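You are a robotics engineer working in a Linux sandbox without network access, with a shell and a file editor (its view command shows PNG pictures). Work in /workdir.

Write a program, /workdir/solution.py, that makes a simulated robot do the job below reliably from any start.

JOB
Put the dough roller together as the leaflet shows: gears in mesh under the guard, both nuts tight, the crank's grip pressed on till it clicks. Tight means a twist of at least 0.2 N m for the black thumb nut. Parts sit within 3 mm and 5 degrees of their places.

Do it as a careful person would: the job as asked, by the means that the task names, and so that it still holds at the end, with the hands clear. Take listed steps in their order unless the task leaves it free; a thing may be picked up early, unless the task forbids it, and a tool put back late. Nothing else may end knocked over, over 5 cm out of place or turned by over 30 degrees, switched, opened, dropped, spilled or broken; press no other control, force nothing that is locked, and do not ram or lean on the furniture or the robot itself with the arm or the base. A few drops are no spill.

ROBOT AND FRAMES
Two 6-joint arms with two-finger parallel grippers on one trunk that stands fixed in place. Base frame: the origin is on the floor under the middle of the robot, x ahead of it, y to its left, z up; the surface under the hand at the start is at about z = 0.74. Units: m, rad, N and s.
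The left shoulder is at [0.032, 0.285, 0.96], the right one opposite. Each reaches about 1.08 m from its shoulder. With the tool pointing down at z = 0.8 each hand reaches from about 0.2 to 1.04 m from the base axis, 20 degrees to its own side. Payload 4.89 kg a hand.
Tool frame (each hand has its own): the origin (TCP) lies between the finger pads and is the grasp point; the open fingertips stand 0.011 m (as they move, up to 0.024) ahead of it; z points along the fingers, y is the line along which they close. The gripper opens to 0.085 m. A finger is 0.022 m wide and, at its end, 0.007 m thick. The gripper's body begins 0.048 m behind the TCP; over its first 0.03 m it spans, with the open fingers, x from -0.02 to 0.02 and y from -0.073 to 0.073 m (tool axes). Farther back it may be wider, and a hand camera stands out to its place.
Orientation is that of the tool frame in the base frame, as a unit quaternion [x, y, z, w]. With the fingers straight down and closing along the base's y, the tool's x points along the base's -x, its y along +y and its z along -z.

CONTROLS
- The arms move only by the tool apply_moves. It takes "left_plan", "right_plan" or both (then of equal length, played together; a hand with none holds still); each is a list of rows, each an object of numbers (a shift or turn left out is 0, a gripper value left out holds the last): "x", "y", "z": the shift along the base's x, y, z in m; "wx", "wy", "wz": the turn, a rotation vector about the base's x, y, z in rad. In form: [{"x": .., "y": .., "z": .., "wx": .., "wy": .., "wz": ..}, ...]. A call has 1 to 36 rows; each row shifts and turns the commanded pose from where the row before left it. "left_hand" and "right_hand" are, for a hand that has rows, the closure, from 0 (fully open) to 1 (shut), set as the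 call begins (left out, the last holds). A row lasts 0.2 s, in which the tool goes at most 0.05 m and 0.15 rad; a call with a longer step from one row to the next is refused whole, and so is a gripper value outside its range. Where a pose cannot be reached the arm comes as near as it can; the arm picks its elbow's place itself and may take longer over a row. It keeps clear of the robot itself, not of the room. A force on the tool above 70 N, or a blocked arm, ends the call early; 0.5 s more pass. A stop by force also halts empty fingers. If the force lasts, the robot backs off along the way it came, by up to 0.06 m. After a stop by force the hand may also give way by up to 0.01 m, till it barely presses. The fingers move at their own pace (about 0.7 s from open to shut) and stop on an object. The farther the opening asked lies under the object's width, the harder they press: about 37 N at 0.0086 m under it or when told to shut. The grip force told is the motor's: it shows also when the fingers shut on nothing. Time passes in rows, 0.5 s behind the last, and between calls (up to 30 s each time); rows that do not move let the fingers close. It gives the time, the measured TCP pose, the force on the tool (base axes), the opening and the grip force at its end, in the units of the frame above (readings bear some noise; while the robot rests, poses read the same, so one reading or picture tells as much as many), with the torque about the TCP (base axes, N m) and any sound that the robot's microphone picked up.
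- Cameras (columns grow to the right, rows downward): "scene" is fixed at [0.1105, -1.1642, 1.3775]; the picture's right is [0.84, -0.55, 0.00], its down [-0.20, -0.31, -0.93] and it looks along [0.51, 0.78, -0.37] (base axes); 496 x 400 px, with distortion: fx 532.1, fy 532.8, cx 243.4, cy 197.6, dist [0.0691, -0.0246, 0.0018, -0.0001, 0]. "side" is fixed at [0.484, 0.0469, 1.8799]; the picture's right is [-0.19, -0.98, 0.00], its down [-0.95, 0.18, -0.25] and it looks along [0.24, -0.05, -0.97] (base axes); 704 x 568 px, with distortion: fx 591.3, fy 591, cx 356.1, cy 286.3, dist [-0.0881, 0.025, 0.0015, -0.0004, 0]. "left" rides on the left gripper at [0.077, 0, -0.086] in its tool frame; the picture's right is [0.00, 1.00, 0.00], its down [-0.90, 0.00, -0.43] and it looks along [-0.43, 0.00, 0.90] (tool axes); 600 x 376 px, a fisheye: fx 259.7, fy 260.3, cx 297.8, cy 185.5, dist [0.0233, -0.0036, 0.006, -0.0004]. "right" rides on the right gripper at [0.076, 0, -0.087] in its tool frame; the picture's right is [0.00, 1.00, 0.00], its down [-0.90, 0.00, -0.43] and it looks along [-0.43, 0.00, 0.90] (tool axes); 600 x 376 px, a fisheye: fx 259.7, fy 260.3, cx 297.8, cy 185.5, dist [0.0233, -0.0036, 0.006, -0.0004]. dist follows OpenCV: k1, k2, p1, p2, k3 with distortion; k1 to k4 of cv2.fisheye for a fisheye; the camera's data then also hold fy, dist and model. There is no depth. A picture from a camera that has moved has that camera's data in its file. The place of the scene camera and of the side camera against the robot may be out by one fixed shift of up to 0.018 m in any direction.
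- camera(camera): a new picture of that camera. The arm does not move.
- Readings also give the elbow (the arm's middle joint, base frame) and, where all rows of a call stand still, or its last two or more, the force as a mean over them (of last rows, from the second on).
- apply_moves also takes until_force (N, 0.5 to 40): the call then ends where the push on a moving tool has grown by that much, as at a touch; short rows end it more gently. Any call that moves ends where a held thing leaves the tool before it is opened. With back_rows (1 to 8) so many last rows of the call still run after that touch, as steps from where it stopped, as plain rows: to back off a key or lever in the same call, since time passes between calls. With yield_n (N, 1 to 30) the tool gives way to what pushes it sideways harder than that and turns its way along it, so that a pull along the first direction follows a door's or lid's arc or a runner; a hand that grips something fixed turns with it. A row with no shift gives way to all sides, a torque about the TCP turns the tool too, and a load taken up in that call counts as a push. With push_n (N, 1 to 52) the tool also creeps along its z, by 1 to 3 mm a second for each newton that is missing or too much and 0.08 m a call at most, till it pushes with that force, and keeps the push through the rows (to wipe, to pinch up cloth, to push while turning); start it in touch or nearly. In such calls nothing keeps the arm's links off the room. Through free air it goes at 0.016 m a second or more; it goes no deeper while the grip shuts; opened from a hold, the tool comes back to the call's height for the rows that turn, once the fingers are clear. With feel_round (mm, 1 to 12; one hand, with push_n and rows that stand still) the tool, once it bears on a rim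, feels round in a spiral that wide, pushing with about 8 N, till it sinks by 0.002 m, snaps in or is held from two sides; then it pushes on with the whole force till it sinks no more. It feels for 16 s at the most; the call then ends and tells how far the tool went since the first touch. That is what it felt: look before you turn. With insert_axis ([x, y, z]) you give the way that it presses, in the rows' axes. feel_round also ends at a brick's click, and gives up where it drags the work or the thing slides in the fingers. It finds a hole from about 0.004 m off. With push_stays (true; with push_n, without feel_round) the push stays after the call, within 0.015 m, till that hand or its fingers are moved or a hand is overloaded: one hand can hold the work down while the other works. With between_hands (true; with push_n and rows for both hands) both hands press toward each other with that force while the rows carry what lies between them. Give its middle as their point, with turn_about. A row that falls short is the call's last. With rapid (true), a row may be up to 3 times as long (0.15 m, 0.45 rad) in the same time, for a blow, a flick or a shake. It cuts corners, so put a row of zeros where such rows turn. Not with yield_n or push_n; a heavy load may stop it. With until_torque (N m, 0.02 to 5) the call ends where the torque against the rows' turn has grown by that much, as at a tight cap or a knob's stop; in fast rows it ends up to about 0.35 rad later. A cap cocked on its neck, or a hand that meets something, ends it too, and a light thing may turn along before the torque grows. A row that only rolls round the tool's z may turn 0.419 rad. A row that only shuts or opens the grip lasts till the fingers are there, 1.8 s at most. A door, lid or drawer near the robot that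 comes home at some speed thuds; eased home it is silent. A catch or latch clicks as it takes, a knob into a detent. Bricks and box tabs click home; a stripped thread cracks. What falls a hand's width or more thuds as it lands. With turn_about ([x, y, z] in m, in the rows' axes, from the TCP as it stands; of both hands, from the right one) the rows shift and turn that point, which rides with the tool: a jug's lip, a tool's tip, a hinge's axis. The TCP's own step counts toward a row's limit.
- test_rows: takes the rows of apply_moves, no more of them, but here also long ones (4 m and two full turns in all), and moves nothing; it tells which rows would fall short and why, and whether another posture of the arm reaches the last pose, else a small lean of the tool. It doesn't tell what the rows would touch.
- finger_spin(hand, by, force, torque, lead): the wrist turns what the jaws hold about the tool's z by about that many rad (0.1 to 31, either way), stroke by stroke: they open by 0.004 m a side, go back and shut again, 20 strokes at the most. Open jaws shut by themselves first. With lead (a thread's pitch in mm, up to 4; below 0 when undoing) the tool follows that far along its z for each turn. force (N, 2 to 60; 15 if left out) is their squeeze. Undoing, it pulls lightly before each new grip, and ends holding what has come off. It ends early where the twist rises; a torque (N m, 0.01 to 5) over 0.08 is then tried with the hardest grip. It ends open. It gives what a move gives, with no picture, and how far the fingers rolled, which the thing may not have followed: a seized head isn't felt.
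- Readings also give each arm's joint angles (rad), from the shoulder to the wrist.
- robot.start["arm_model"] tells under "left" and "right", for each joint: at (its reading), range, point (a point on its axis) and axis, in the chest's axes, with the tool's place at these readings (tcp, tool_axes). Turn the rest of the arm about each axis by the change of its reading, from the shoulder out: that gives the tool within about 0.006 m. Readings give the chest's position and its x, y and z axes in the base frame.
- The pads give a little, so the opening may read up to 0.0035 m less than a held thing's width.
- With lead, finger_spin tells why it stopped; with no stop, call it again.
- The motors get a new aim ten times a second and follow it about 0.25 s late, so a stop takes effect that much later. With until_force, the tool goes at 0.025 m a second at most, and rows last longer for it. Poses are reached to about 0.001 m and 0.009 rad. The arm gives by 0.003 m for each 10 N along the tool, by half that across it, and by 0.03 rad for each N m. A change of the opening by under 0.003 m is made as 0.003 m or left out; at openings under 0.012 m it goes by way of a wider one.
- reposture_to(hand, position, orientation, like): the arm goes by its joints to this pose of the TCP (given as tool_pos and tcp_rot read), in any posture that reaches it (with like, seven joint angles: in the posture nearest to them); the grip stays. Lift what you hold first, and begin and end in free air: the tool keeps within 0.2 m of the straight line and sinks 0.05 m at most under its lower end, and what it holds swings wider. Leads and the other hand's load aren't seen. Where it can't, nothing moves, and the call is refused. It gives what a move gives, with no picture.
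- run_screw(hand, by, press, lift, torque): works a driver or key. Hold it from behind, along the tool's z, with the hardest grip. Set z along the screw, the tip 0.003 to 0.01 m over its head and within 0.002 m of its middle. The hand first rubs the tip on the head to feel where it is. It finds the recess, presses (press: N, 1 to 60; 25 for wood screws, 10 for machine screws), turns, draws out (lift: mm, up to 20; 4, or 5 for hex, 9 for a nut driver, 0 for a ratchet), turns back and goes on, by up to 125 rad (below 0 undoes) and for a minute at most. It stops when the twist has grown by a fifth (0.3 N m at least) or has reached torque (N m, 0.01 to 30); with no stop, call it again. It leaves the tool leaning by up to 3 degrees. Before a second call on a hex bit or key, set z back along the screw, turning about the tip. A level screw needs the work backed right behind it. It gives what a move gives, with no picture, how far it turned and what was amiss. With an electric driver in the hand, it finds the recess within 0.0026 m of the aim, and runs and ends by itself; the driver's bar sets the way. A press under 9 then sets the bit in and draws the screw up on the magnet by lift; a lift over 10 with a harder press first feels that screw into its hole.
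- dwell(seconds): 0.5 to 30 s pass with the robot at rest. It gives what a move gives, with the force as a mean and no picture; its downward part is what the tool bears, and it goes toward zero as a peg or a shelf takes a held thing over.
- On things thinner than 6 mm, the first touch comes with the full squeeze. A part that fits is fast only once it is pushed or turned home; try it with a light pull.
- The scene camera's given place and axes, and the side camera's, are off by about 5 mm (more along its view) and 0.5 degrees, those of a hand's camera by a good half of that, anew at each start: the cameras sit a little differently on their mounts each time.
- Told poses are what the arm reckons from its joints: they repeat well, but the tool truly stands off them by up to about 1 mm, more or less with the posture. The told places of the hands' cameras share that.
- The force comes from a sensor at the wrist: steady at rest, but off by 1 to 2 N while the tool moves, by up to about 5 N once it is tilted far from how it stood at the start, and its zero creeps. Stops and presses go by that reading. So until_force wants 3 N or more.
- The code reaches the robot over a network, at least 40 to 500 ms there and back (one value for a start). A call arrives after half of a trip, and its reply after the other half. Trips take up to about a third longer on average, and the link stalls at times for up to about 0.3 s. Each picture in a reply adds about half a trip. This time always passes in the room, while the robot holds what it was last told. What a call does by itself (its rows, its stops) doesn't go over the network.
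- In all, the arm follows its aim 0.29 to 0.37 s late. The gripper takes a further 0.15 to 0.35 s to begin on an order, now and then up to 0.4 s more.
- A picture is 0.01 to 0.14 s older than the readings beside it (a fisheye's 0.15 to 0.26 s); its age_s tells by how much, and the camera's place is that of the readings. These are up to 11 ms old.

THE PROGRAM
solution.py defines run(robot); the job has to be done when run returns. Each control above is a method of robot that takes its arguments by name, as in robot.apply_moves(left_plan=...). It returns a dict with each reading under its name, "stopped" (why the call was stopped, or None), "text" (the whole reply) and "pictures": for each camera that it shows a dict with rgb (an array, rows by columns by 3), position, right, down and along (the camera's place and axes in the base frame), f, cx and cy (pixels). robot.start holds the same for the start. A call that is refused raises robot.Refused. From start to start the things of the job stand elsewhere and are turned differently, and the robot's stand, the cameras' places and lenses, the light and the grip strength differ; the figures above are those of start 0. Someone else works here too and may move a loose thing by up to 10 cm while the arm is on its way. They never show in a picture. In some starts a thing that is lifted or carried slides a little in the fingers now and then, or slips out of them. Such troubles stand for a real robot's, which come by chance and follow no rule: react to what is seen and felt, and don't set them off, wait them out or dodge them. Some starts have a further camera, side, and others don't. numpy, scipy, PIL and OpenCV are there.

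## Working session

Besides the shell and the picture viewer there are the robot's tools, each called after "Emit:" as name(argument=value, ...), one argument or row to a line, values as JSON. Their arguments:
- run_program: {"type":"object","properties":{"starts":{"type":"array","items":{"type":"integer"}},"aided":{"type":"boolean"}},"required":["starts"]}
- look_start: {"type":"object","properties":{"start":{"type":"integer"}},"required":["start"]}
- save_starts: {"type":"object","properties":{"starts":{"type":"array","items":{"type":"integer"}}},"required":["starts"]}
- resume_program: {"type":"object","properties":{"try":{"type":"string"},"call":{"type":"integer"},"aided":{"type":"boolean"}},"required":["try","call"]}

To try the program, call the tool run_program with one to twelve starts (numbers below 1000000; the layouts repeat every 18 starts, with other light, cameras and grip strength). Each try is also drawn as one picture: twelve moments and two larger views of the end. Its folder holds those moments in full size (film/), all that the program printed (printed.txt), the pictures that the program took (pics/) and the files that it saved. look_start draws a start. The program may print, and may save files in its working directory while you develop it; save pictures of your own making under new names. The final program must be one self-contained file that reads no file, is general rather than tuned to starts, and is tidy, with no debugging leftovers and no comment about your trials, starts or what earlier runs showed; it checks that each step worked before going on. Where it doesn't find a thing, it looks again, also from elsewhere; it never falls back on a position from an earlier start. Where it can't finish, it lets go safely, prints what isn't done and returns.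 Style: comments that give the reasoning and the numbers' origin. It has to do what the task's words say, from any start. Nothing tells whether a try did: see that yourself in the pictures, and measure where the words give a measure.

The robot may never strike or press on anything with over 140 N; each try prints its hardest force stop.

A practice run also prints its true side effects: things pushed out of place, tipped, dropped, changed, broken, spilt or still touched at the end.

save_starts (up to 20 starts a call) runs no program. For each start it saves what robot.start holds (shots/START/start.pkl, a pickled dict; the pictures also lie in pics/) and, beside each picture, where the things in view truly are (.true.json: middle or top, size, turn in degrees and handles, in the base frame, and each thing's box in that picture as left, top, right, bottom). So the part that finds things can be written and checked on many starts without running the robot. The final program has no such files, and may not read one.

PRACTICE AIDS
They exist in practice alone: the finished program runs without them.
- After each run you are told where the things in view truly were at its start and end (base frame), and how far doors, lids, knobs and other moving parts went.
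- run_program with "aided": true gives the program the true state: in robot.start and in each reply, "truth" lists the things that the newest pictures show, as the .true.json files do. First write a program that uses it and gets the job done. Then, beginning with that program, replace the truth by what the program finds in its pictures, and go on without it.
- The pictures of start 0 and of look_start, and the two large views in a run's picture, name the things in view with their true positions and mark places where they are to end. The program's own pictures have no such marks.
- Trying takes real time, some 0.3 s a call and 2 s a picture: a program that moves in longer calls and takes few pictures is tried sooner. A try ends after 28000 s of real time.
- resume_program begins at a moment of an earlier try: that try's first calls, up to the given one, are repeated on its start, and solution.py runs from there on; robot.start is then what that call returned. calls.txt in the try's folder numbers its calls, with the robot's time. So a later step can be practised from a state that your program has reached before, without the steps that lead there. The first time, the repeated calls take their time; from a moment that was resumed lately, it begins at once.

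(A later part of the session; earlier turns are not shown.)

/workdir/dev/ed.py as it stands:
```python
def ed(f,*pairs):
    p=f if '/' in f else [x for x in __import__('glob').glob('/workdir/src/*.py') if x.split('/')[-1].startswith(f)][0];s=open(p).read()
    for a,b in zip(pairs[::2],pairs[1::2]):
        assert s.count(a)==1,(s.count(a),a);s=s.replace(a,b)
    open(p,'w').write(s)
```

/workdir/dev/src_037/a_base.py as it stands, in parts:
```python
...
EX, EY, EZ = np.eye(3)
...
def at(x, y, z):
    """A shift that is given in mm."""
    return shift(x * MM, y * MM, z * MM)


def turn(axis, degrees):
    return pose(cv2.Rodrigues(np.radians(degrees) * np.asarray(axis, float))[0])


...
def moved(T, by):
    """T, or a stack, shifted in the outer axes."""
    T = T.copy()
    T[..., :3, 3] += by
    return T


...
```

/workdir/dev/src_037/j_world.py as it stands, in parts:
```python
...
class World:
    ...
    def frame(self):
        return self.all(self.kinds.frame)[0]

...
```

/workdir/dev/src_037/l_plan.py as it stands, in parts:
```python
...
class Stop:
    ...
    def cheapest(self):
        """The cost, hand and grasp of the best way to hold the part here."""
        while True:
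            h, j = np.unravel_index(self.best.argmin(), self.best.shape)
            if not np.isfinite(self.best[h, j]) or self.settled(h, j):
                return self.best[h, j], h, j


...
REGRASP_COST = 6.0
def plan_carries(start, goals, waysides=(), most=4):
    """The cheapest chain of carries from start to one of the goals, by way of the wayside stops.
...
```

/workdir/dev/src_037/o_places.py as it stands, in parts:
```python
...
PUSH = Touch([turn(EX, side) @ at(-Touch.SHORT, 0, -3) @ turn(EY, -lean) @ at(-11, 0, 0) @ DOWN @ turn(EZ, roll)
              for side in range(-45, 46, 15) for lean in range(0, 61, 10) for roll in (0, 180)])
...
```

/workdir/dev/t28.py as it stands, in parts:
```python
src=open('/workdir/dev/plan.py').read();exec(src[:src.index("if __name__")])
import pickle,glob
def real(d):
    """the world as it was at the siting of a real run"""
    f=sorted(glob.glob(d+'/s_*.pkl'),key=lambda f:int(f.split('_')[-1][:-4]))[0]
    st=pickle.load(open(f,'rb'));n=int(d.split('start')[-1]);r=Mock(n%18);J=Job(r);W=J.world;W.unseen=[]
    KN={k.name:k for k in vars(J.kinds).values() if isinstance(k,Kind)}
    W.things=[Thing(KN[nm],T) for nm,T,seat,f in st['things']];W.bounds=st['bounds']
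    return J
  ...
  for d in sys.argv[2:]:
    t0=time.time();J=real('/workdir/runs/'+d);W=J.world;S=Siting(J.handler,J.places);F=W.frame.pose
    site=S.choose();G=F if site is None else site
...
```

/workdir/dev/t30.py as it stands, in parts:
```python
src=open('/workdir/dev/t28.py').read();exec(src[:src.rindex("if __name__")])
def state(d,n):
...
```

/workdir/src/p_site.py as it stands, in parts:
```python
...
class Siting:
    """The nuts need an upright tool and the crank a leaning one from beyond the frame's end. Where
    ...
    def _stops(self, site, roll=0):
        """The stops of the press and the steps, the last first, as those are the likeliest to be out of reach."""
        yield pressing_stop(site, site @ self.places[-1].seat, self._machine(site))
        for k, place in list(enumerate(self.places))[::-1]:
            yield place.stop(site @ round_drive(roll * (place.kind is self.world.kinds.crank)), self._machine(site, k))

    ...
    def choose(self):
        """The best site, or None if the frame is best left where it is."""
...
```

```bash
cd /workdir/dev; cat > _e.py <<'E'
from ed import ed
ed('p_', '''        # Each step counts with its worst case, so that none hinges on the last millimetre of room or reach.
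        worst = np.max([[stop.cheapest()[0] for stop in self._stops(site @ at(x, y, 0) @ turn(EZ, yaw), roll)]
                        for x, y, yaw, roll in self.STRAYS], 0).clip(0, 5 * REGRASP_COST)
        L('  worst', worst.max()) if worst.max() > 6 else None  #DBG
''', '''        # Each step counts with its worst case, and with its part taken from a free spot. So none hinges on
        # the last millimetre of room, or on how the part happens to lie before it slips or is moved.
        worst = np.max([[stop.cheapest()[0] if stop.kind is PUSH else plan_carries(stop, waysides(stop.kind))[0]
                         for stop in self._stops(site @ at(x, y, 0) @ turn(EZ, yaw), roll)]
                        for x, y, yaw, roll in self.STRAYS], 0).clip(0, 5 * REGRASP_COST)
        L('  worst', site[:2, 3], round(np.degrees(np.arctan2(site[1, 0], site[0, 0]))), worst.round(1))  #DBG
''')
E
python3 _e.py; cat > t34.py <<'E'
src=open('/workdir/dev/t28.py').read();exec(src[:src.rindex("if __name__")])
np.set_printoptions(precision=2,suppress=True,linewidth=200)
def L(*a):
    if a[0]=='  worst': print(*a)
for d in sys.argv[1:]:
    t0=time.time();J=real('/workdir/runs/'+d);W=J.world;S=Siting(J.handler,J.places);F=W.frame.pose;print(d)
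    site=S.choose();print('->',site is not None and (site[:2,3],yaw(site)),round(time.time()-t0))
E
python3 t34.py 037_start129 037_start113 > d1.txt 2>&1 & python3 t34.py 034_start94 037_start125 > d2.txt 2>&1; wait; cat d1.txt d2.txt
```

```text
037_start129
Traceback (most recent call last):
  File "/workdir/dev/t34.py", line 7, in <module>
    site=S.choose();print('->',site is not None and (site[:2,3],yaw(site)),round(time.time()-t0))
  File "p_site", line 153, in choose
  File "p_site", line 86, in _work_cost
  File "l_plan", line 161, in plan_carries
ValueError: cannot reshape array of size 0 into shape (0,newaxis)
034_start94
  worst [0.84 0.2 ] 102 [ 0.3  1.8 16.6  0.8  0.   0.4  0.4  2.8  0.   3.   3.   0.9  0.8  0.8  0.4]
  worst [0.84 0.22] 82 [ 0.2  1.8  4.8 30.   0.   0.4  0.4  2.8  0.   3.   3.   0.9  0.8  0.8  0.4]
  worst [0.84 0.22] 62 [0.2 1.8 4.6 0.5 0.  0.4 0.4 2.8 0.  3.  3.  0.9 0.8 0.8 0.4]
  worst [0.84 0.18] 52 [ 0.2  1.8  4.6  0.2  0.   0.4 30.   2.8  0.   3.   3.   0.9  0.8  0.8  0.4]
  worst [0.8  0.22] 102 [ 0.2  1.8 15.9  0.3  0.   0.4  0.4  2.8  0.   3.   3.   0.9  0.8  0.8  0.4]
  worst [0.84 0.18] 92 [0.2 1.8 4.9 1.  0.  0.4 0.4 2.8 0.  3.  3.  0.9 0.8 0.8 0.4]
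  worst [0.76 0.2 ] 72 [0.2 1.7 4.6 0.7 0.  0.4 0.4 2.8 0.  2.6 3.  0.9 0.8 0.8 0.4]
  worst [0.8 0.2] 82 [0.2 1.8 4.8 1.  0.  0.4 0.4 2.8 0.  3.  3.  0.9 0.8 0.8 0.4]
  worst [0.76 0.18] 92 [0.2 1.8 4.9 0.7 0.  0.4 0.4 2.8 0.  2.6 3.  0.9 0.8 0.8 0.4]
-> (array([0.84, 0.22]), 62) 22
037_start125
Traceback (most recent call last):
  File "/workdir/dev/t34.py", line 7, in <module>
    site=S.choose();print('->',site is not None and (site[:2,3],yaw(site)),round(time.time()-t0))
  File "p_site", line 153, in choose
  File "p_site", line 86, in _work_cost
  File "l_plan", line 161, in plan_carries
ValueError: cannot reshape array of size 0 into shape (0,newaxis)
```

```bash
cd /workdir/dev; cat > _e.py <<'E'
from ed import ed
ed('p_', '''        worst = np.max([[stop.cheapest()[0] if stop.kind is PUSH else plan_carries(stop, waysides(stop.kind))[0]
                         for stop in self._stops(site @ at(x, y, 0) @ turn(EZ, yaw), roll)]
''', '''        worst = np.max([[plan_carries(stop, stop.kind is not PUSH and waysides(stop.kind) or [stop])[0]
                         for stop in self._stops(site @ at(x, y, 0) @ turn(EZ, yaw), roll)]
''',
'''        return worst[0] + (sum(worst[1:]) + sum(chains)) / 2 + min(''', '''        return (sum(worst) + sum(chains)) / 2 + min(''')
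E
python3 _e.py
A="037_start129 037_start126 037_start113 037_start114 037_start116 034_start92 034_start91 037_start115 036_start106"; B="037_start118 037_start120 037_start121 037_start125 037_start117 037_start119 036_start104 036_start105"
python3 t34.py $A > d1.txt 2>&1 & python3 t34.py $B > d2.txt 2>&1; wait; cat d1.txt d2.txt | sed 's/  */ /g; s/worst//'
```

```text
037_start129
  [0.73 0.05] -34 [0.3 1.7 4.6 0. 0. 0.4 0.4 1. 0. 2.6 3. 0. 0.8 0.8 0.1]
  [0.75 0.03] 16 [ 2.8 30. 30. 0. 0. 0.4 0.6 1. 2.2 2.6 3. 0. 0.8 0.8 0.1]
  [0.73 0.05] 66 [ 0.3 1.8 16.7 1. 0. 0.4 0.4 1. 0. 2.6 3. 0. 0.8 0.8 0.1]
  [0.75 0.07] -4 [0.3 1.7 4.6 0. 0. 0.4 0.4 1. 3. 2.6 3. 0. 0.8 0.8 0.2]
  [0.67 0.07] -4 [0.3 1.7 4.9 0. 0. 0.4 0.4 1. 0.8 2.6 3. 0. 0.8 0.8 0.1]
  [0.77 0.01] 96 [0.3 2. 4.8 0.3 0. 0.4 0.4 1. 0. 3. 3. 0. 0.8 0.8 0.1]
  [0.63 0.07] -4 [0.3 1.7 5.7 0. 0. 0.4 0.4 1. 0. 2.6 3. 0. 0.8 0.8 0.1]
  [0.69 0.07] -24 [0.3 1.7 4.6 0. 0. 0.4 0.4 1. 0. 2.6 3. 0. 0.8 0.8 0.1]
-> (array([0.77, 0.01]), 96) 30
037_start126
  [0.78 0.01] -51 [ 0.3 1.7 4.6 0. 2.5 0.4 0.4 30. 0.1 2.6 3. 2.3 0.8 0.8 0.1]
  [0.74 0.01] -31 [ 0.3 1.7 4.6 0. 0. 0.4 0.4 30. 2.2 2.6 3. 2.4 0.8 0.8 0.1]
  [0.74 0.01] 69 [ 0.3 1.7 4.8 0. 0. 0.4 0.4 30. 0. 2.6 3. 2.8 0.8 0.8 0.1]
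  [0.78 0.01] -71 [ 0.3 1.7 4.8 0. 30. 0.4 0.4 30. 0. 2.6 3. 2.3 0.8 0.8 0.1]
  [0.78 0.01] 79 [ 0.3 1.7 4.9 0.1 0. 0.4 0.4 30. 0. 2.6 3. 2.8 0.8 0.8 0.1]
  [0.74 0.05] -1 [ 0.3 1.7 5.6 0. 0. 0.4 0.5 30. 2.7 2.6 3. 2.8 0.8 0.8 0.2]
  [0.78 0.03] -101 [ 0.3 2. 4.8 0. 0.1 0.4 0.4 30. 0. 2.6 3. 2.3 0.8 0.8 0.1]
  [ 0.72 -0.03] -1 [ 0.3 1.7 4.9 0. 0. 0.4 0.4 30. 2.4 2.6 3. 3. 0.8 0.8 0.4]
-> (array([0.78, 0.03]), -101) 25
037_start113
  [0.53 0.05] -1 [ 0.3 1.9 30. 0. 0. 0.4 0.4 2.8 0. 2.6 3. 0.1 0.8 0.8 0.1]
  [0.53 0.05] -1 [ 0.3 1.9 30. 0. 0. 0.4 0.4 2.8 0. 2.6 3. 0.1 0.8 0.8 0.1]
  [0.57 0.05] -1 [ 0.3 1.7 17.4 0. 0. 0.4 0.4 2.8 0.1 2.6 3. 0.1 0.8 0.8 0.1]
  [0.59 0.01] 9 [0.3 1.7 5.6 0. 0. 0.4 0.4 2.8 0. 2.6 3. 0.1 0.8 0.8 0.1]
  [0.61 0.03] -11 [0.3 1.7 5.6 0. 0. 0.4 0.4 2.8 0. 2.6 3. 0.1 0.8 0.8 0.1]
  [0.57 0.05] -21 [0.3 1.7 5.2 0. 0. 0.4 0.4 2.8 0. 2.6 3. 0.1 0.8 0.8 0.1]
  [0.65 0.03] -11 [0.3 1.7 4.9 0. 0. 0.4 0.4 2.8 0. 2.6 3. 0.1 0.8 0.8 0.1]
  [0.53 0.05] -21 [ 0.3 1.8 16.4 0. 0. 0.4 0.4 2.8 0. 2.6 3. 0.1 0.8 0.8 0.1]
  [0.59 0.01] 29 [0.3 1.7 4.9 0. 0. 0.4 0.4 2.8 0. 2.6 3. 0.1 0.8 0.8 0.1]
-> (array([0.65, 0.03]), -11) 31
037_start114
  [0.68 0.07] 83 [ 0.3 1.8 4.9 0. 0. 0.4 0.4 30. 0. 2.6 3. 0. 0.8 0.8 0.1]
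  [0.7 0.03] 73 [ 0.3 1.8 4.8 0. 0. 0.4 0.4 30. 0. 2.6 3. 0. 0.8 0.8 0.1]
  [0.72 0.09] 83 [ 0.3 1.7 4.9 0. 0. 0.4 0.4 30. 0. 2.6 3. 0. 0.8 0.8 0.1]
  [0.68 0.11] 83 [ 0.3 1.7 4.8 0. 0. 0.4 0.4 30. 0. 2.6 3. 0. 0.8 0.8 0.1]
  [0.74 0.05] 73 [ 0.3 1.8 4.8 0. 0. 0.4 0.4 30. 0. 2.6 3. 0. 0.8 0.8 0.1]
  [0.74 0.07] 123 [ 0.3 1.7 16.8 1. 0. 0.4 0.4 30. 0. 3. 3. 0. 0.8 0.8 0.1]
  [0.72 0.07] 103 [ 0.3 1.7 4.8 1. 0. 0.4 0.4 30. 0. 2.7 3. 0. 0.8 0.8 0.1]
  [0.7 0.07] -107 [ 0.3 1.7 4.7 0. 0. 0.4 0.4 30. 0. 2.6 3. 0. 0.8 0.8 0.1]
-> (array([0.7 , 0.07]), -107) 23
037_start116
  [0.44 0.08] 179 [0.3 1.7 4.9 0. 0. 0.4 0.4 1. 0. 2.6 3. 0. 0.8 0.8 0. ]
  [0.5 0.08] 169 [0.3 1.7 4.9 0. 0. 0.4 0.4 1. 0. 2.6 3. 0. 0.8 0.8 0. ]
  [0.52 0.1 ] 149 [0.3 1.7 5.6 0. 0. 0.4 0.4 1. 0. 2.6 3. 0. 0.8 0.8 0. ]
  [0.46 0.1 ] 179 [0.3 1.7 4.9 0. 0. 0.4 0.4 1. 0. 2.6 3. 0. 0.8 0.8 0. ]
  [0.5 0.08] 79 [0.3 1.7 4.8 0. 0. 0.4 0.4 1. 0. 2.6 3. 0. 0.8 0.8 0. ]
  [0.5 0.12] -171 [ 0.6 1.9 30. 0. 0. 0.4 0.4 1. 0. 2.6 3. 0. 0.8 0.8 0. ]
  [0.42 0.1 ] 179 [0.3 1.7 4.9 0. 0. 0.4 0.4 1. 0. 2.6 3. 0. 0.8 0.8 0. ]
  [0.52 0.12] -131 [ 0.3 2. 16.1 0. 0. 0.4 0.4 1. 0. 2.6 3. 0. 0.8 0.8 0. ]
  [0.5 0.12] -111 [0.3 1.9 4.6 0. 0. 0.4 0.4 1. 0. 2.6 3. 0. 0.8 0.8 0. ]
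-> False 31
034_start92
  [0.76 0.02] 94 [ 0.3 1.7 4.8 0.5 0. 0.4 0.4 30. 0. 2.7 3. 30. 0.8 0.8 0. ]
  [0.76 0.02] 64 [ 0.3 1.7 4.7 0. 0. 0.4 0.4 30. 0. 2.6 3. 30. 0.8 0.8 0. ]
  [0.76 0.08] 74 [ 0.3 1.7 4.8 0. 0. 0.4 0.4 30. 0. 2.6 3. 30. 0.8 0.8 0. ]
  [0.76 0.06] 54 [ 0.3 1.7 4.6 0. 0. 0.4 0.4 30. 0. 2.6 3. 30. 0.8 0.8 0. ]
  [ 0.74 -0.02] 64 [ 0.3 1.7 4.8 0. 0. 0.4 0.4 30. 0. 2.6 3. 30. 0.8 0.8 0. ]
  [0.72 0.02] 74 [ 0.3 1.7 4.8 0. 0. 0.4 0.4 30. 0. 2.6 3. 30. 0.8 0.8 0. ]
  [0.72 0.08] 84 [ 0.3 1.7 4.8 0.1 0. 0.4 0.4 30. 0. 2.6 3. 30. 0.8 0.8 0. ]
  [0.74 0.08] 14 [ 0.3 1.7 4.9 0. 0. 0.4 0.4 30. 0.1 2.6 3. 30. 0.8 0.8 0.2]
  [0.74 0. ] 94 [ 0.3 1.7 4.8 0.4 0. 0.4 0.4 30. 0. 2.6 3. 30. 0.8 0.8 0. ]
-> False 27
034_start91
  [0.65 0.03] 2 [0.3 1.7 5.6 0. 0. 0.4 0.4 1. 0.2 2.6 3. 0.2 0.8 0.8 0.2]
  [0.65 0.03] 2 [0.3 1.7 5.6 0. 0. 0.4 0.4 1. 0.2 2.6 3. 0.2 0.8 0.8 0.2]
  [ 0.65 -0.01] 2 [0.3 1.7 5.6 0. 0. 0.4 0.4 1. 0.1 2.6 3. 0.1 0.8 0.8 0.3]
  [0.65 0.05] -18 [0.3 1.7 4.6 0. 0. 0.4 0.4 1. 0. 2.6 3. 0. 0.8 0.8 0. ]
  [ 0.65 -0.05] 12 [0.3 1.7 4.9 0. 0. 0.4 0.4 1. 0. 2.6 3. 0. 0.8 0.8 0. ]
  [ 0.63 -0.05] -8 [0.3 1.7 5.6 0. 0. 0.4 0.4 1. 0.1 2.6 3. 0.1 0.8 0.8 0.1]
  [ 0.67 -0.01] 22 [0.3 1.7 4.6 0. 0. 0.4 0.4 1. 0. 2.6 3. 0. 0.8 0.8 0. ]
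  [ 0.65 -0.01] -28 [0.3 1.7 4.6 0. 0. 0.4 0.4 1. 0. 2.6 3. 0. 0.8 0.8 0. ]
  [ 0.69 -0.05] 22 [0.3 1.7 4.6 0. 0. 0.4 0.4 1. 0. 2.6 3. 0. 0.8 0.8 0. ]
-> False 30
037_start115
  [0.6 0.12] 26 [ 0.3 1.7 16.8 0. 0. 0.4 0.4 2.8 0. 2.6 3. 0.1 0.8 0.8 0.1]
  [0.58 0.12] 26 [0.3 1.7 5.6 0. 0. 0.4 0.4 2.8 0. 2.6 3. 0.1 0.8 0.8 0.1]
  [0.6 0.08] 26 [0.3 1.7 5.6 0. 0. 0.4 0.4 2.8 0. 2.6 3. 0.1 0.8 0.8 0.1]
  [0.64 0.06] 26 [0.3 1.7 5.6 0. 0. 0.4 0.4 2.8 0. 2.6 3. 0.1 0.8 0.8 0.1]
  [0.6 0.12] 6 [0.3 1.7 5.6 0. 0. 0.4 0.4 2.8 0.3 2.6 3. 0.2 0.8 0.8 0.3]
  [0.56 0.08] 16 [ 0.3 1.7 30. 0. 0. 0.4 0.4 2.8 0. 2.6 3. 0.1 0.8 0.8 0.1]
  [0.6 0.1] 46 [0.3 1.7 4.6 0. 0. 0.4 0.4 2.8 0. 2.6 3. 0.1 0.8 0.8 0.1]
  [0.56 0.16] 16 [0.3 1.7 5.6 0. 0. 0.4 0.4 2.8 0.1 2.6 3. 0.1 0.8 0.8 0.2]
  [0.66 0.02] 26 [0.3 1.7 4.6 0. 0. 0.4 0.4 2.8 0. 2.6 3. 0.1 0.8 0.8 0.1]
-> (array([0.66, 0.02]), 26) 31
036_start106
  [ 0.68 -0.05] -93 [0.3 1.7 4.8 0. 0.1 0.4 0.4 1. 0. 2.6 3. 0. 0.8 0.8 0.1]
  [ 0.68 -0.05] -83 [0.3 1.7 4.8 0. 0.6 0.4 0.4 1. 0. 2.6 3. 0. 0.8 0.8 0.1]
  [ 0.72 -0.01] -73 [0.3 1.7 4.8 0. 1. 0.4 0.4 1. 0. 2.6 3. 0. 0.8 0.8 0.1]
  [ 0.68 -0.05] -63 [0.3 1.7 4.7 0. 0.9 0.4 0.4 1. 0. 2.6 3. 0. 0.8 0.8 0.1]
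  [ 0.68 -0.03] -23 [0.3 1.7 4.9 0. 0. 0.4 0.4 1. 0. 2.6 3. 0. 0.8 0.8 0.1]
  [ 0.68 -0.03] -3 [0.3 1.7 5.6 0. 0. 0.4 0.4 1. 0.3 2.6 3. 0.2 0.8 0.8 0.2]
  [ 0.68 -0.05] -43 [0.3 1.7 4.6 0. 0. 0.4 0.4 1. 0. 2.6 3. 0. 0.8 0.8 0.1]
  [ 0.68 -0.07] 7 [0.3 1.7 4.9 0. 0. 0.4 0.4 1. 1. 2.6 3. 0. 0.8 0.8 0.1]
  [ 0.72 -0.05] -83 [0.3 1.7 4.8 0. 0.6 0.4 0.4 1. 0. 2.6 3. 0. 0.8 0.8 0.1]
-> False 28
037_start118
  [0.67 0.08] 87 [ 0.3 1.7 4.8 0.1 0. 0.4 0.4 30. 0. 2.6 3. 0.7 0.8 0.8 0.1]
  [0.69 0.12] -53 [ 0.3 1.7 4.8 0. 1. 0.4 0.4 30. 0. 2.6 3. 0.7 0.8 0.8 0.1]
  [0.75 0.1 ] -53 [ 0.3 1.7 4.7 0. 1. 0.4 0.4 30. 0.2 2.6 3. 0.7 0.8 0.8 0.1]
  [0.71 0.1 ] 87 [ 0.3 1.7 4.8 0.1 0. 0.4 0.4 30. 0. 2.6 3. 0.7 0.8 0.8 0.1]
  [0.69 0.1 ] 107 [ 0.3 1.7 4.8 1. 0. 0.4 0.4 30. 0. 2.6 3. 0.7 0.8 0.8 0.1]
  [0.71 0.06] 87 [ 0.3 1.7 4.8 0.2 0. 0.4 0.4 30. 0. 2.6 3. 0.7 0.8 0.8 0.1]
  [0.77 0.14] 87 [ 0.3 1.7 4.8 30. 0. 0.4 0.4 30. 0. 2.7 3. 0.7 0.8 0.8 0.1]
  [0.71 0.1 ] 127 [ 0.3 1.7 30. 1. 0. 0.4 0.4 30. 0. 2.6 3. 0.7 0.8 0.8 0.1]
-> (array([0.67, 0.08]), 87) 26
037_start120
  [0.77 0.09] 73 [0.3 1.7 4.8 0. 0. 0.4 0.4 1. 0. 2.6 3. 0. 0.8 0.8 0.1]
  [0.75 0.13] 83 [0.3 1.7 4.8 1. 0. 0.4 0.4 1. 0. 2.6 3. 0. 0.8 0.8 0.1]
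  [0.81 0.11] 73 [0.3 1.7 4.8 1. 0. 0.4 0.4 1. 0. 3. 3. 0. 0.8 0.8 0.1]
  [0.77 0.09] 53 [0.3 1.7 4.6 0. 0. 0.4 0.4 1. 0. 2.6 3. 0. 0.8 0.8 0.1]
  [0.77 0.13] 53 [0.3 1.7 4.6 0. 0. 0.4 0.4 1. 0. 2.6 3. 0. 0.8 0.8 0.1]
  [0.81 0.09] 53 [0.3 1.7 4.6 0. 0. 0.4 0.5 1. 0. 2.6 3. 0. 0.8 0.8 0.1]
  [0.73 0.09] 83 [0.3 1.7 4.8 0. 0. 0.4 0.4 1. 0. 2.6 3. 0. 0.8 0.8 0.1]
  [0.71 0.13] 93 [0.3 1.7 4.8 0.2 0. 0.4 0.4 1. 0. 2.6 3. 0. 0.8 0.8 0.1]
-> (array([0.73, 0.09]), 83) 22
037_start121
  [0.72 0.04] 72 [0.3 1.7 4.8 0. 0. 0.4 0.4 2.8 0. 2.6 3. 0.1 0.8 0.8 0.1]
  [0.74 0.08] -108 [0.3 2. 4.7 0. 0. 0.4 0.4 4. 0. 2.6 3. 0.1 0.8 0.8 0.1]
  [0.76 0.04] 72 [0.3 1.7 4.8 0. 0. 0.4 0.4 2.8 0. 2.6 3. 0.1 0.8 0.8 0.1]
  [0.7 0.08] -98 [0.3 1.7 4.8 0. 0. 0.4 0.4 2.8 0. 2.6 3. 0.1 0.8 0.8 0.1]
  [0.8 0.06] -108 [ 0.3 2. 15.7 0. 30. 0.4 0.4 4. 0. 2.6 3. 0.1 0.8 0.8 0.2]
  [0.68 0.04] 82 [0.3 1.7 4.8 0. 0. 0.4 0.4 2.8 0. 2.6 3. 0.1 0.8 0.8 0.1]
  [0.78 0.06] -88 [ 0.3 2. 4.8 0. 30. 0.4 0.4 30. 0. 2.6 3. 0.1 0.8 0.8 0.2]
  [0.78 0.04] 92 [ 0.3 1.7 4.8 30. 0. 0.4 0.4 2.8 0. 3. 3. 0.1 0.8 0.8 0.1]
-> (array([0.74, 0.08]), -108) 25
037_start125
  [0.5 0.12] 167 [ 1.2 3.3 30. 0. 0. 0.4 0.4 1. 0. 2.6 3. 0. 0.8 0.8 0. ]
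  [0.52 0.08] 147 [0.3 1.7 5.2 0. 0. 0.4 0.4 1. 0. 2.6 3. 0. 0.8 0.8 0. ]
  [0.48 0.08] 167 [ 0.5 2. 30. 0. 0. 0.4 0.4 1. 0. 2.6 3. 0. 0.8 0.8 0. ]
  [0.5 0.04] 147 [0.3 1.7 4.6 0. 0. 0.4 0.4 1. 0. 2.6 3. 0. 0.8 0.8 0. ]
  [0.5 0.06] 127 [0.3 1.7 4.6 0. 0. 0.4 0.4 1. 0. 2.6 3. 0. 0.8 0.8 0. ]
  [0.54 0.08] 107 [0.3 1.7 4.8 0. 0. 0.4 0.9 1. 0. 2.6 3.2 0. 0.8 1.1 0. ]
  [0.5 0.06] 107 [0.3 1.7 4.8 0. 0. 0.4 0.9 1. 0. 2.6 3.2 0. 0.8 1.1 0. ]
  [0.58 0.08] 97 [0.3 1.7 4.8 0. 0. 0.4 0.9 1. 0. 2.6 3.2 0. 0.8 1.1 0. ]
-> (array([0.5 , 0.04]), 147) 30
037_start117
  [0.77 0.02] 83 [ 0.3 1.7 4.8 1. 0. 0.4 0.4 30. 0. 2.6 3. 0. 0.8 0.8 0.1]
  [0.77 0.04] 63 [ 0.3 1.7 4.7 30. 0. 0.4 0.4 30. 0. 2.6 3. 0. 0.8 0.8 0.1]
  [0.77 0.08] 73 [ 0.3 1.7 4.8 1. 0. 0.4 0.4 30. 0. 2.6 3. 0. 0.8 0.8 0.1]
  [0.81 0.06] 63 [ 0.3 1.7 4.7 30. 0. 0.4 0.5 30. 0. 2.6 3. 0. 0.8 0.8 0.1]
  [0.79 0.06] 43 [ 0.3 1.7 4.6 0.2 0. 0.4 0.6 30. 0. 2.6 3. 0. 0.8 0.8 0.1]
  [0.81 0.02] 63 [ 0.3 1.7 4.7 30. 0. 0.4 30. 30. 0. 2.6 3. 0. 0.8 0.8 0.1]
  [0.75 0.08] 23 [ 0.3 1.7 4.6 0. 0. 0.4 0.4 30. 0. 2.6 3. 0. 0.8 0.8 0.1]
  [0.75 0.1 ] 3 [ 0.3 1.7 4.9 0. 0. 0.4 0.4 30. 2.7 2.6 3. 0.4 0.8 0.8 0.5]
  [0.77 0.04] 23 [ 0.3 1.7 4.6 0. 0. 0.4 30. 30. 2.2 2.6 3. 0. 0.8 0.8 0.1]
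-> False 24
037_start119
  [0.79 0.01] -94 [ 0.3 1.7 4.8 0. 0.4 0.4 0.4 30. 0. 2.6 3. 30. 0.8 0.8 30. ]
  [0.77 0.03] -44 [ 0.3 1.7 4.6 0. 30. 0.4 0.4 30. 2.2 2.6 3.1 30. 0.8 0.9 30. ]
  [0.73 0.03] -64 [ 0.3 1.7 4.8 0. 30. 0.4 0.4 30. 0. 2.6 3. 30. 0.8 0.8 30. ]
  [0.77 0.01] -94 [ 0.3 1.7 4.8 0. 0.4 0.4 0.4 30. 0. 2.6 3. 30. 0.8 0.8 30. ]
  [ 0.75 -0.03] -14 [ 0.3 1.7 5.7 0. 0. 0.4 0.4 30. 2.2 2.6 3. 30. 0.8 0.8 30. ]
  [0.79 0.01] -114 [ 0.3 1.7 16.1 0. 0. 0.5 0.4 30. 0. 2.6 3. 30. 0.8 0.8 30. ]
  [0.73 0.01] -84 [ 0.3 1.7 4.8 0. 1. 0.4 0.4 30. 0. 2.6 3. 30. 0.8 0.8 30. ]
  [0.73 0.01] 16 [ 0.3 1.7 4.6 0. 0. 0.4 0.6 30. 2.2 2.6 3. 30. 0.8 0.8 30. ]
  [0.81 0.03] -74 [ 0.3 1.7 4.8 0. 30. 0.4 0.4 30. 0. 2.6 3. 30. 0.8 0.8 30. ]
-> False 24
036_start104
  [ 0.76 -0.04] -85 [0.3 1.7 4.8 0. 1. 0.4 0.4 1. 0. 2.6 3. 0. 0.8 0.8 0.1]
  [ 0.78 -0.04] -65 [ 0.3 1.7 4.7 0. 30. 0.4 0.4 1.2 0. 2.6 3. 0. 0.8 0.8 0.1]
  [ 0.78 -0.04] -45 [0.3 1.7 4.6 0. 0.3 0.4 0.4 1. 0. 2.6 3. 0. 0.8 0.8 0.1]
  [ 0.82 -0.04] -65 [ 0.3 1.7 4.7 0. 30. 0.4 0.4 1.2 0. 2.6 3. 0. 0.8 0.8 0.2]
  [ 0.76 -0.06] -25 [0.3 1.7 4.6 0. 0. 0.4 0.4 1. 2.2 2.6 3. 0. 0.8 0.8 0.1]
  [ 0.74 -0.06] -75 [0.3 1.7 4.8 0. 1. 0.4 0.4 1. 0. 2.6 3. 0. 0.8 0.8 0.1]
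  [ 0.76 -0.1 ] -15 [0.3 1.7 4.6 0. 0. 0.4 0.4 1. 2.2 2.6 3. 0.1 0.8 0.8 0.1]
  [ 0.74 -0.06] -5 [0.3 1.7 4.9 0. 0. 0.4 0.4 1. 2.5 2.6 3. 0.3 0.8 0.8 0.4]
  [ 0.8 -0.08] -35 [0.3 1.7 4.6 0. 0. 0.4 0.4 1. 2.2 2.6 3.1 0. 0.8 0.8 0.1]
-> False 24
036_start105
  [ 0.78 -0.05] -90 [ 0.3 1.7 4.8 0. 0.9 0.4 0.4 30. 0. 2.6 3. 30. 0.8 0.8 0.1]
  [ 0.78 -0.03] -40 [ 0.3 1.7 4.6 0. 0.1 0.4 0.4 30. 2.2 2.6 3. 30. 0.8 0.8 0.1]
  [ 0.8 -0.07] -40 [ 0.3 1.7 4.6 0. 0.1 0.4 0.4 30. 2.2 2.6 3. 30. 0.8 0.8 0.1]
  [ 0.78 -0.09] -20 [ 0.3 1.7 4.9 0. 0. 0.4 0.4 30. 2.2 2.6 3. 30. 0.8 0.8 0.1]
  [ 0.8 -0.03] -70 [ 0.3 1.7 4.8 0. 30. 0.4 0.4 30. 0. 2.6 3. 30. 0.8 0.8 0.2]
  [ 0.78 -0.05] -90 [ 0.3 1.7 4.8 0. 0.9 0.4 0.4 30. 0. 2.6 3. 30. 0.8 0.8 0.1]
  [ 0.78 -0.01] -90 [ 0.3 1.8 4.8 0. 0.7 0.4 0.4 30. 0. 2.6 3. 30. 0.8 0.8 0.1]
  [ 0.8 -0.01] -110 [ 0.3 2. 15.8 0. 0. 0.7 0.4 30. 0. 2.6 3. 30. 0.8 0.8 0.1]
  [ 0.76 -0.03] -70 [ 0.3 1.7 4.8 0. 1. 0.4 0.4 30. 0. 2.6 3. 30. 0.8 0.8 0.1]
-> False 23
```

```bash
cd /workdir; ls; wc -l src/*; cat dev/build.sh; ls runs | tail -15
```

```text
dev
pics
runs
shots
solution.py
src
start0
   122 src/a_base.py
   157 src/b_shape.py
    35 src/c_grip.py
   207 src/d_view.py
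   133 src/e_parts.py
   184 src/f_kinds.py
   172 src/g_kin.py
   105 src/h_arms.py
   243 src/i_find.py
   139 src/j_world.py
   248 src/k_mover.py
   188 src/l_plan.py
   335 src/m_eyes.py
   234 src/n_hands.py
   139 src/o_places.py
   210 src/p_site.py
   409 src/q_job.py
  3260 total
#!/bin/sh
# build.sh            final program;  build.sh -d [state.pkl] [more files]   with the harness
cd /workdir
if [ "$1" = "-d" ]; then shift; cat src/*.py dev/debug.py > solution.py
  case "$1" in *.pkl) echo "RESUME = '$(realpath $1)'" >> solution.py; shift;; esac
  for f in "$@"; do cat $f >> solution.py; done
else cat src/*.py "$@" | grep -v "#DBG" > solution.py; fi
python3 -m py_compile solution.py && rm -rf __pycache__
036_start112
036_start97
036_start98
037_start113
037_start114
037_start115
037_start116
037_start117
037_start118
037_start119
037_start120
037_start121
037_start125
037_start126
037_start129
```

```bash
cd /workdir; cat src/p_site*
```

```text
# ---------------------------------------------------------------------------------------------
# A good site for the frame
# ---------------------------------------------------------------------------------------------

class Siting:
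    """The nuts need an upright tool and the crank a leaning one from beyond the frame's end. Where
    the arms cannot do that as the frame stands, they first lift it to a site where they can."""

    # Costs, in the units of a grasp's awkwardness: of moving the frame, and of clearing a part away.
    MOVE_COST, CLEARING_COST = 6.0, 4.0
    # The frame is lifted as little as will do: off the table, over the boards, or over the small parts.
    LIFTS = 0.01, 0.04, 0.062
    # Tool poses (x and z in mm, lean in degrees) that stand for the work on nuts, guard, crank and grip.
    KEY_POSES = (-82, 200, 0), (107, 190, 0), (-115, 105, 45), (-150, 45, 25)
    # The frame comes to stand up to 4 mm and 1 degree off its site, and the drive roller settles turned by up
    # to 15 degrees. These are such cases: x and y (mm), the frame's turn and the roller's.
    STRAYS = (5, 5, 1, 15), (5, -5, -1, -15), (-5, 5, -1, -15), (-5, -5, 1, 15)

    def __init__(self, handler, places):
        self.handler, self.places = handler, places
        self.arms, self.world, self.mover, self.eyes = handler.arms, handler.world, handler.mover, handler.eyes

    def _gaps(self, sites, thing, above=0.0):
        """For each site, the level gap from the frame's base to those parts of a thing that are so high."""
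        points = apply(thing.pose, some(np.r_[thing.kind.shape.edges[:, :3], thing.kind.shape.corners], 200))
        points = points[points[:, 2] > FLOOR + above, :2].astype(np.float32)
        middle, half = self.world.frame.kind.shape.boxes[0]
        centres, axes = (sites[:, :2, :3] @ middle + sites[:, :2, 3]).astype(np.float32), sites[:, :2, :2]
        beyond = np.abs((points - centres[:, None]) @ axes.astype(np.float32)) - half[:2].astype(np.float32)
        return np.linalg.norm(np.maximum(beyond, 0), axis=-1).min(1, initial=1.0)

    def _edge_cost(self, sites):
        """For each site, the cost of the base's nearness to the table's edge, over which a part might
        tumble if it slipped there. Beyond the bounds there may be no table at all."""
        corners = self.world.frame.kind.shape.solids[0].corners[:16]
        inland = self.world.inland(placed(sites, np.c_[corners, np.zeros(16)])).min(1)
        return np.where(inland > -MM, self.CLEARING_COST * ramp(inland, 0.08, 0), np.inf)

    def _candidates(self):
        """Sites that lie on the table and off all fixtures, with the likeliest first."""
        world, frame = self.world, self.world.frame
        steps = np.arange(-0.3, 0.301, 0.02)
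        x, y, yaw = (a.ravel() for a in np.meshgrid(steps, steps, np.arange(-110, 111, 10)))
        sites = np.tile(frame.pose, (len(x), 1, 1))
        sites[:, :3, :3] = Rotation.from_rotvec(np.radians(yaw)[:, None] * EZ).as_matrix() @ frame.pose[:3, :3]
        sites[:, :2, 3] += np.c_[x, y]
        costs = 4 * np.hypot(x, y) + np.abs(yaw) / 60 + self._edge_cost(sites)
        keep = np.isfinite(costs)
        # What lies on the boards stays there until its turn comes.
        perched = world.kinds.drive, world.kinds.top, world.kinds.plate
        for thing in world.things:
            if thing is not frame:
                sites, costs = sites[keep], costs[keep]
                gaps = self._gaps(sites, thing)
                keep = (thing in world.loose and thing.kind not in perched) | (gaps > 0.015)
                costs += self.CLEARING_COST * (gaps < 0.02)
        sites, costs = sites[keep], costs[keep]
        for x, z, lean in self.KEY_POSES:
            tools = sites[:, None] @ (at(x, 0, z) @ turn(EY, 180 - lean) @ np.array(spun(EZ, 2)))
            better, worse = np.sort([strain(joints_for(hand, tools)).min(1) for hand in HANDS], 0)
            costs += 3 * better + np.minimum(worse, 1.5)
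        order = np.argsort(costs)
        return sites[order[np.isfinite(costs[order])]]

    def _machine(self, site, steps=None):
        """The fixtures, and the frame at a site with the parts of so many steps."""
        frame = self.world.frame
        return (self.world.items(frame, *self.world.loose) + [(frame.kind.shape, site)]
                + [(place.kind.shape, site @ place.seat) for place in self.places[:steps]])

    def _stops(self, site, roll=0):
        """The stops of the press and the steps, the last first, as those are the likeliest to be out of reach."""
        yield pressing_stop(site, site @ self.places[-1].seat, self._machine(site))
        for k, place in list(enumerate(self.places))[::-1]:
            yield place.stop(site @ round_drive(roll * (place.kind is self.world.kinds.crank)), self._machine(site, k))

    def _work_cost(self, site, starts, waysides):
        """The cost of all steps with the frame at a site; infinite if one of them cannot be done."""
        stops = list(itertools.takewhile(lambda stop: np.isfinite(stop.cheapest()[0]), self._stops(site)))
        if len(stops) <= len(self.places):
            return np.inf
        # Each step counts with its worst case, and with its part taken from a free spot. So none hinges on
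        # the last millimetre of room, or on how the part happens to lie before it slips or is moved.
        worst = np.max([[plan_carries(stop, stop.kind is not PUSH and waysides(stop.kind) or [stop])[0]
                         for stop in self._stops(site @ at(x, y, 0) @ turn(EZ, yaw), roll)]
                        for x, y, yaw, roll in self.STRAYS], 0).clip(0, 5 * REGRASP_COST)
        L('  worst', site[:2, 3], round(np.degrees(np.arctan2(site[1, 0], site[0, 0]))), worst.round(1))  #DBG
        # A part that cannot be brought as things lie now may yet be, once its neighbours are gone.
        chains = [np.mean([min(best_chain(start, stop, waysides)[0], 10 * REGRASP_COST)
                           for start in starts if start.kind is stop.kind]) for stop in stops[1:]]
        return (sum(worst) + sum(chains)) / 2 + min(self._edge_cost(site[None])[0], self.CLEARING_COST)

    def _shut_in(self, site):
        """The parts that would be hard to get at when their turn comes, with the machine grown beside them."""
        steps = {place.kind: k for k, place in enumerate(self.places)}

        def hard(thing):
            now, then = (taking_stop(thing, items)
                         for items in (self.world.items(thing), self._machine(site, steps[thing.kind])))
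            return len(then.way) > 1 or then.cheapest()[0] > now.cheapest()[0] + self.CLEARING_COST

        return [thing for thing in self.world.loose if self._gaps(site[None], thing)[0] < 0.12 and hard(thing)]

    def _path(self, site, lift):
        here, up = self.world.frame.pose, lift * EZ
        return [here, moved(here, up), *line_between(moved(here, up), moved(site, up), 0.012, 0.06)]

    def _holds(self, path):
        """The best grasps of the two free prongs with which both arms can follow the path, or None."""
        frame = self.world.frame
        kind, poses = frame.kind, some(np.array(path), 8)
        tools = poses[:, None] @ kind.grasps
        joints = {hand: joints_for(hand, tools) for hand in HANDS}
        left, right = (strain(joints[hand]).max(0) + 3 * (1 + tools[0, :, 2, 2]) for hand in HANDS)
        costs = np.where(np.outer(kind.grasps[:, 0, 3], kind.grasps[:, 0, 3]) < 0, left[:, None] + right, np.inf)
        obstacles = Obstacles(self.world.items(frame))
        for pair in zip(*np.unravel_index(np.argsort(costs, axis=None), costs.shape)):
            if not np.isfinite(costs[pair]):
                break
            arms = [stout_spheres(hand, joints[hand][:, j]) for hand, j in zip(HANDS, pair)]
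            if sphere_gap(*arms) > Obstacles.ARM_GAP and min(map(obstacles.clearance, arms)) > 0.015:
                return pair
        return None

    def _route(self, site):
        """The cheapest way to a site: its cost, its poses, and the parts to be cleared away first."""
        world, routes = self.world, []
        for lift in self.LIFTS:
            path = np.array(self._path(site, lift))
            hit = [thing for thing in world.things if thing is not world.frame and (
                self._gaps(path[2:], thing, lift - 0.008).min() < min(0.012, self._gaps(path[:1], thing)[0] - MM)
                or self._gaps(site[None], thing)[0] < (0.02 if thing in world.loose else 0.01))]
            if all(thing in world.loose for thing in hit):
                routes.append((self.CLEARING_COST * len(hit) + 40 * lift + 0.05 * len(path), list(path), hit))
        return min(routes, key=lambda route: route[0], default=(np.inf, None, None))

    def choose(self):
        """The best site, or None if the frame is best left where it is."""
        world = self.world
        starts = [Stop(thing.kind, thing.pose, world.items(*world.loose)) for thing in world.loose]
        waysides = functools.cache(lambda kind: self.handler.free_stops(world.all(kind)[0]))
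        best, lowest = None, self._work_cost(world.frame.pose, starts, waysides)
        tried, weighed = [], 0
        for site in self._candidates():
            if weighed == 8 or len(tried) == 150:
                break
            if not any(distance < 0.035 and angle < 15 for distance, angle in (gap_between(site, T) for T in tried)):
                tried.append(site)
                cost, path, _ = self._route(site)
                if np.isfinite(cost) and self._holds(path):
                    cost += self.MOVE_COST + self._work_cost(site, starts, waysides)
                    weighed += np.isfinite(cost)
                    if cost < lowest:
                        best, lowest = site, cost
        if not np.isfinite(lowest):
            raise Setback("there is no site for the frame at which all steps are in reach")
        return best

    def arrange(self):
        """Makes room round the frame's site, and carries it there unless it is best left where it is."""
        site, frame = self.choose(), self.world.frame
        if site is not None:
            self.eyes.inspect(frame)
        for _ in range(len(self.world.loose)):
            final = frame.pose if site is None else site
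            cost, path, hit = (0, [], []) if site is None else self._route(site)
            if not np.isfinite(cost):
                break
            hit = hit or self._shut_in(final)
            if not hit:
                if site is not None:
                    self._carry(path, site)
                return
            keep_out = self._machine(final) + [(frame.kind.shape, grounded(T)) for T in path[1::3]]
            if not self.handler.set_aside(hit[0], keep_out):
                break
        raise Setback("the way for the frame is not free")

    def _carry(self, path, site):
        """Lifts the frame by its two free prongs, one in each hand, and sets it down at the site."""
        arms, frame, pair = self.arms, self.world.frame, self._holds(path)
        if not pair:
            raise Setback("the hands cannot carry the frame")
        width, play, holding = frame.kind.widths[0], Stop.PLAYS[0], []
        try:
            for hand, j in zip(HANDS, pair):
                self.handler.grab(hand, frame, j, play, alone=not holding)
                holding.append(hand)
            grasps = {hand: inverse(path[0]) @ arms.aim[hand] for hand in HANDS}
            # The arms give under the weight by some millimetres, so the first of the lift is slow.
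            poses = line_between(path[0], path[1], 0.005) + path[2:]
            arms.follow({hand: [T @ grasps[hand] for T in poses] for hand in HANDS})
            # Whether or not it got there, it is lowered until the table bears it.
            height = max((arms.aim[hand] @ inverse(grasps[hand]))[2, 3] for hand in HANDS) - FLOOR
            arms.follow({hand: [moved(arms.aim[hand], -down * EZ) for down in np.linspace(0, height, 16)[1:]]
                         for hand in HANDS}, until_force=25)
            self.world.move(frame, grounded(arms.aim["left"] @ inverse(grasps["left"])))
        finally:
            for hand in holding:
                arms.open_to(hand, width + 2 * play)
            for hand in holding:
                self.handler.withdraw(hand, width + 2 * play)
        for hand in HANDS[::-1]:
            self.mover.park(hand)
        self.eyes.inspect(frame)
        distance, angle = gap_between(frame.pose, site)
        if distance > 0.012 or angle > 6:
            raise Setback("the frame did not get to its site")
```

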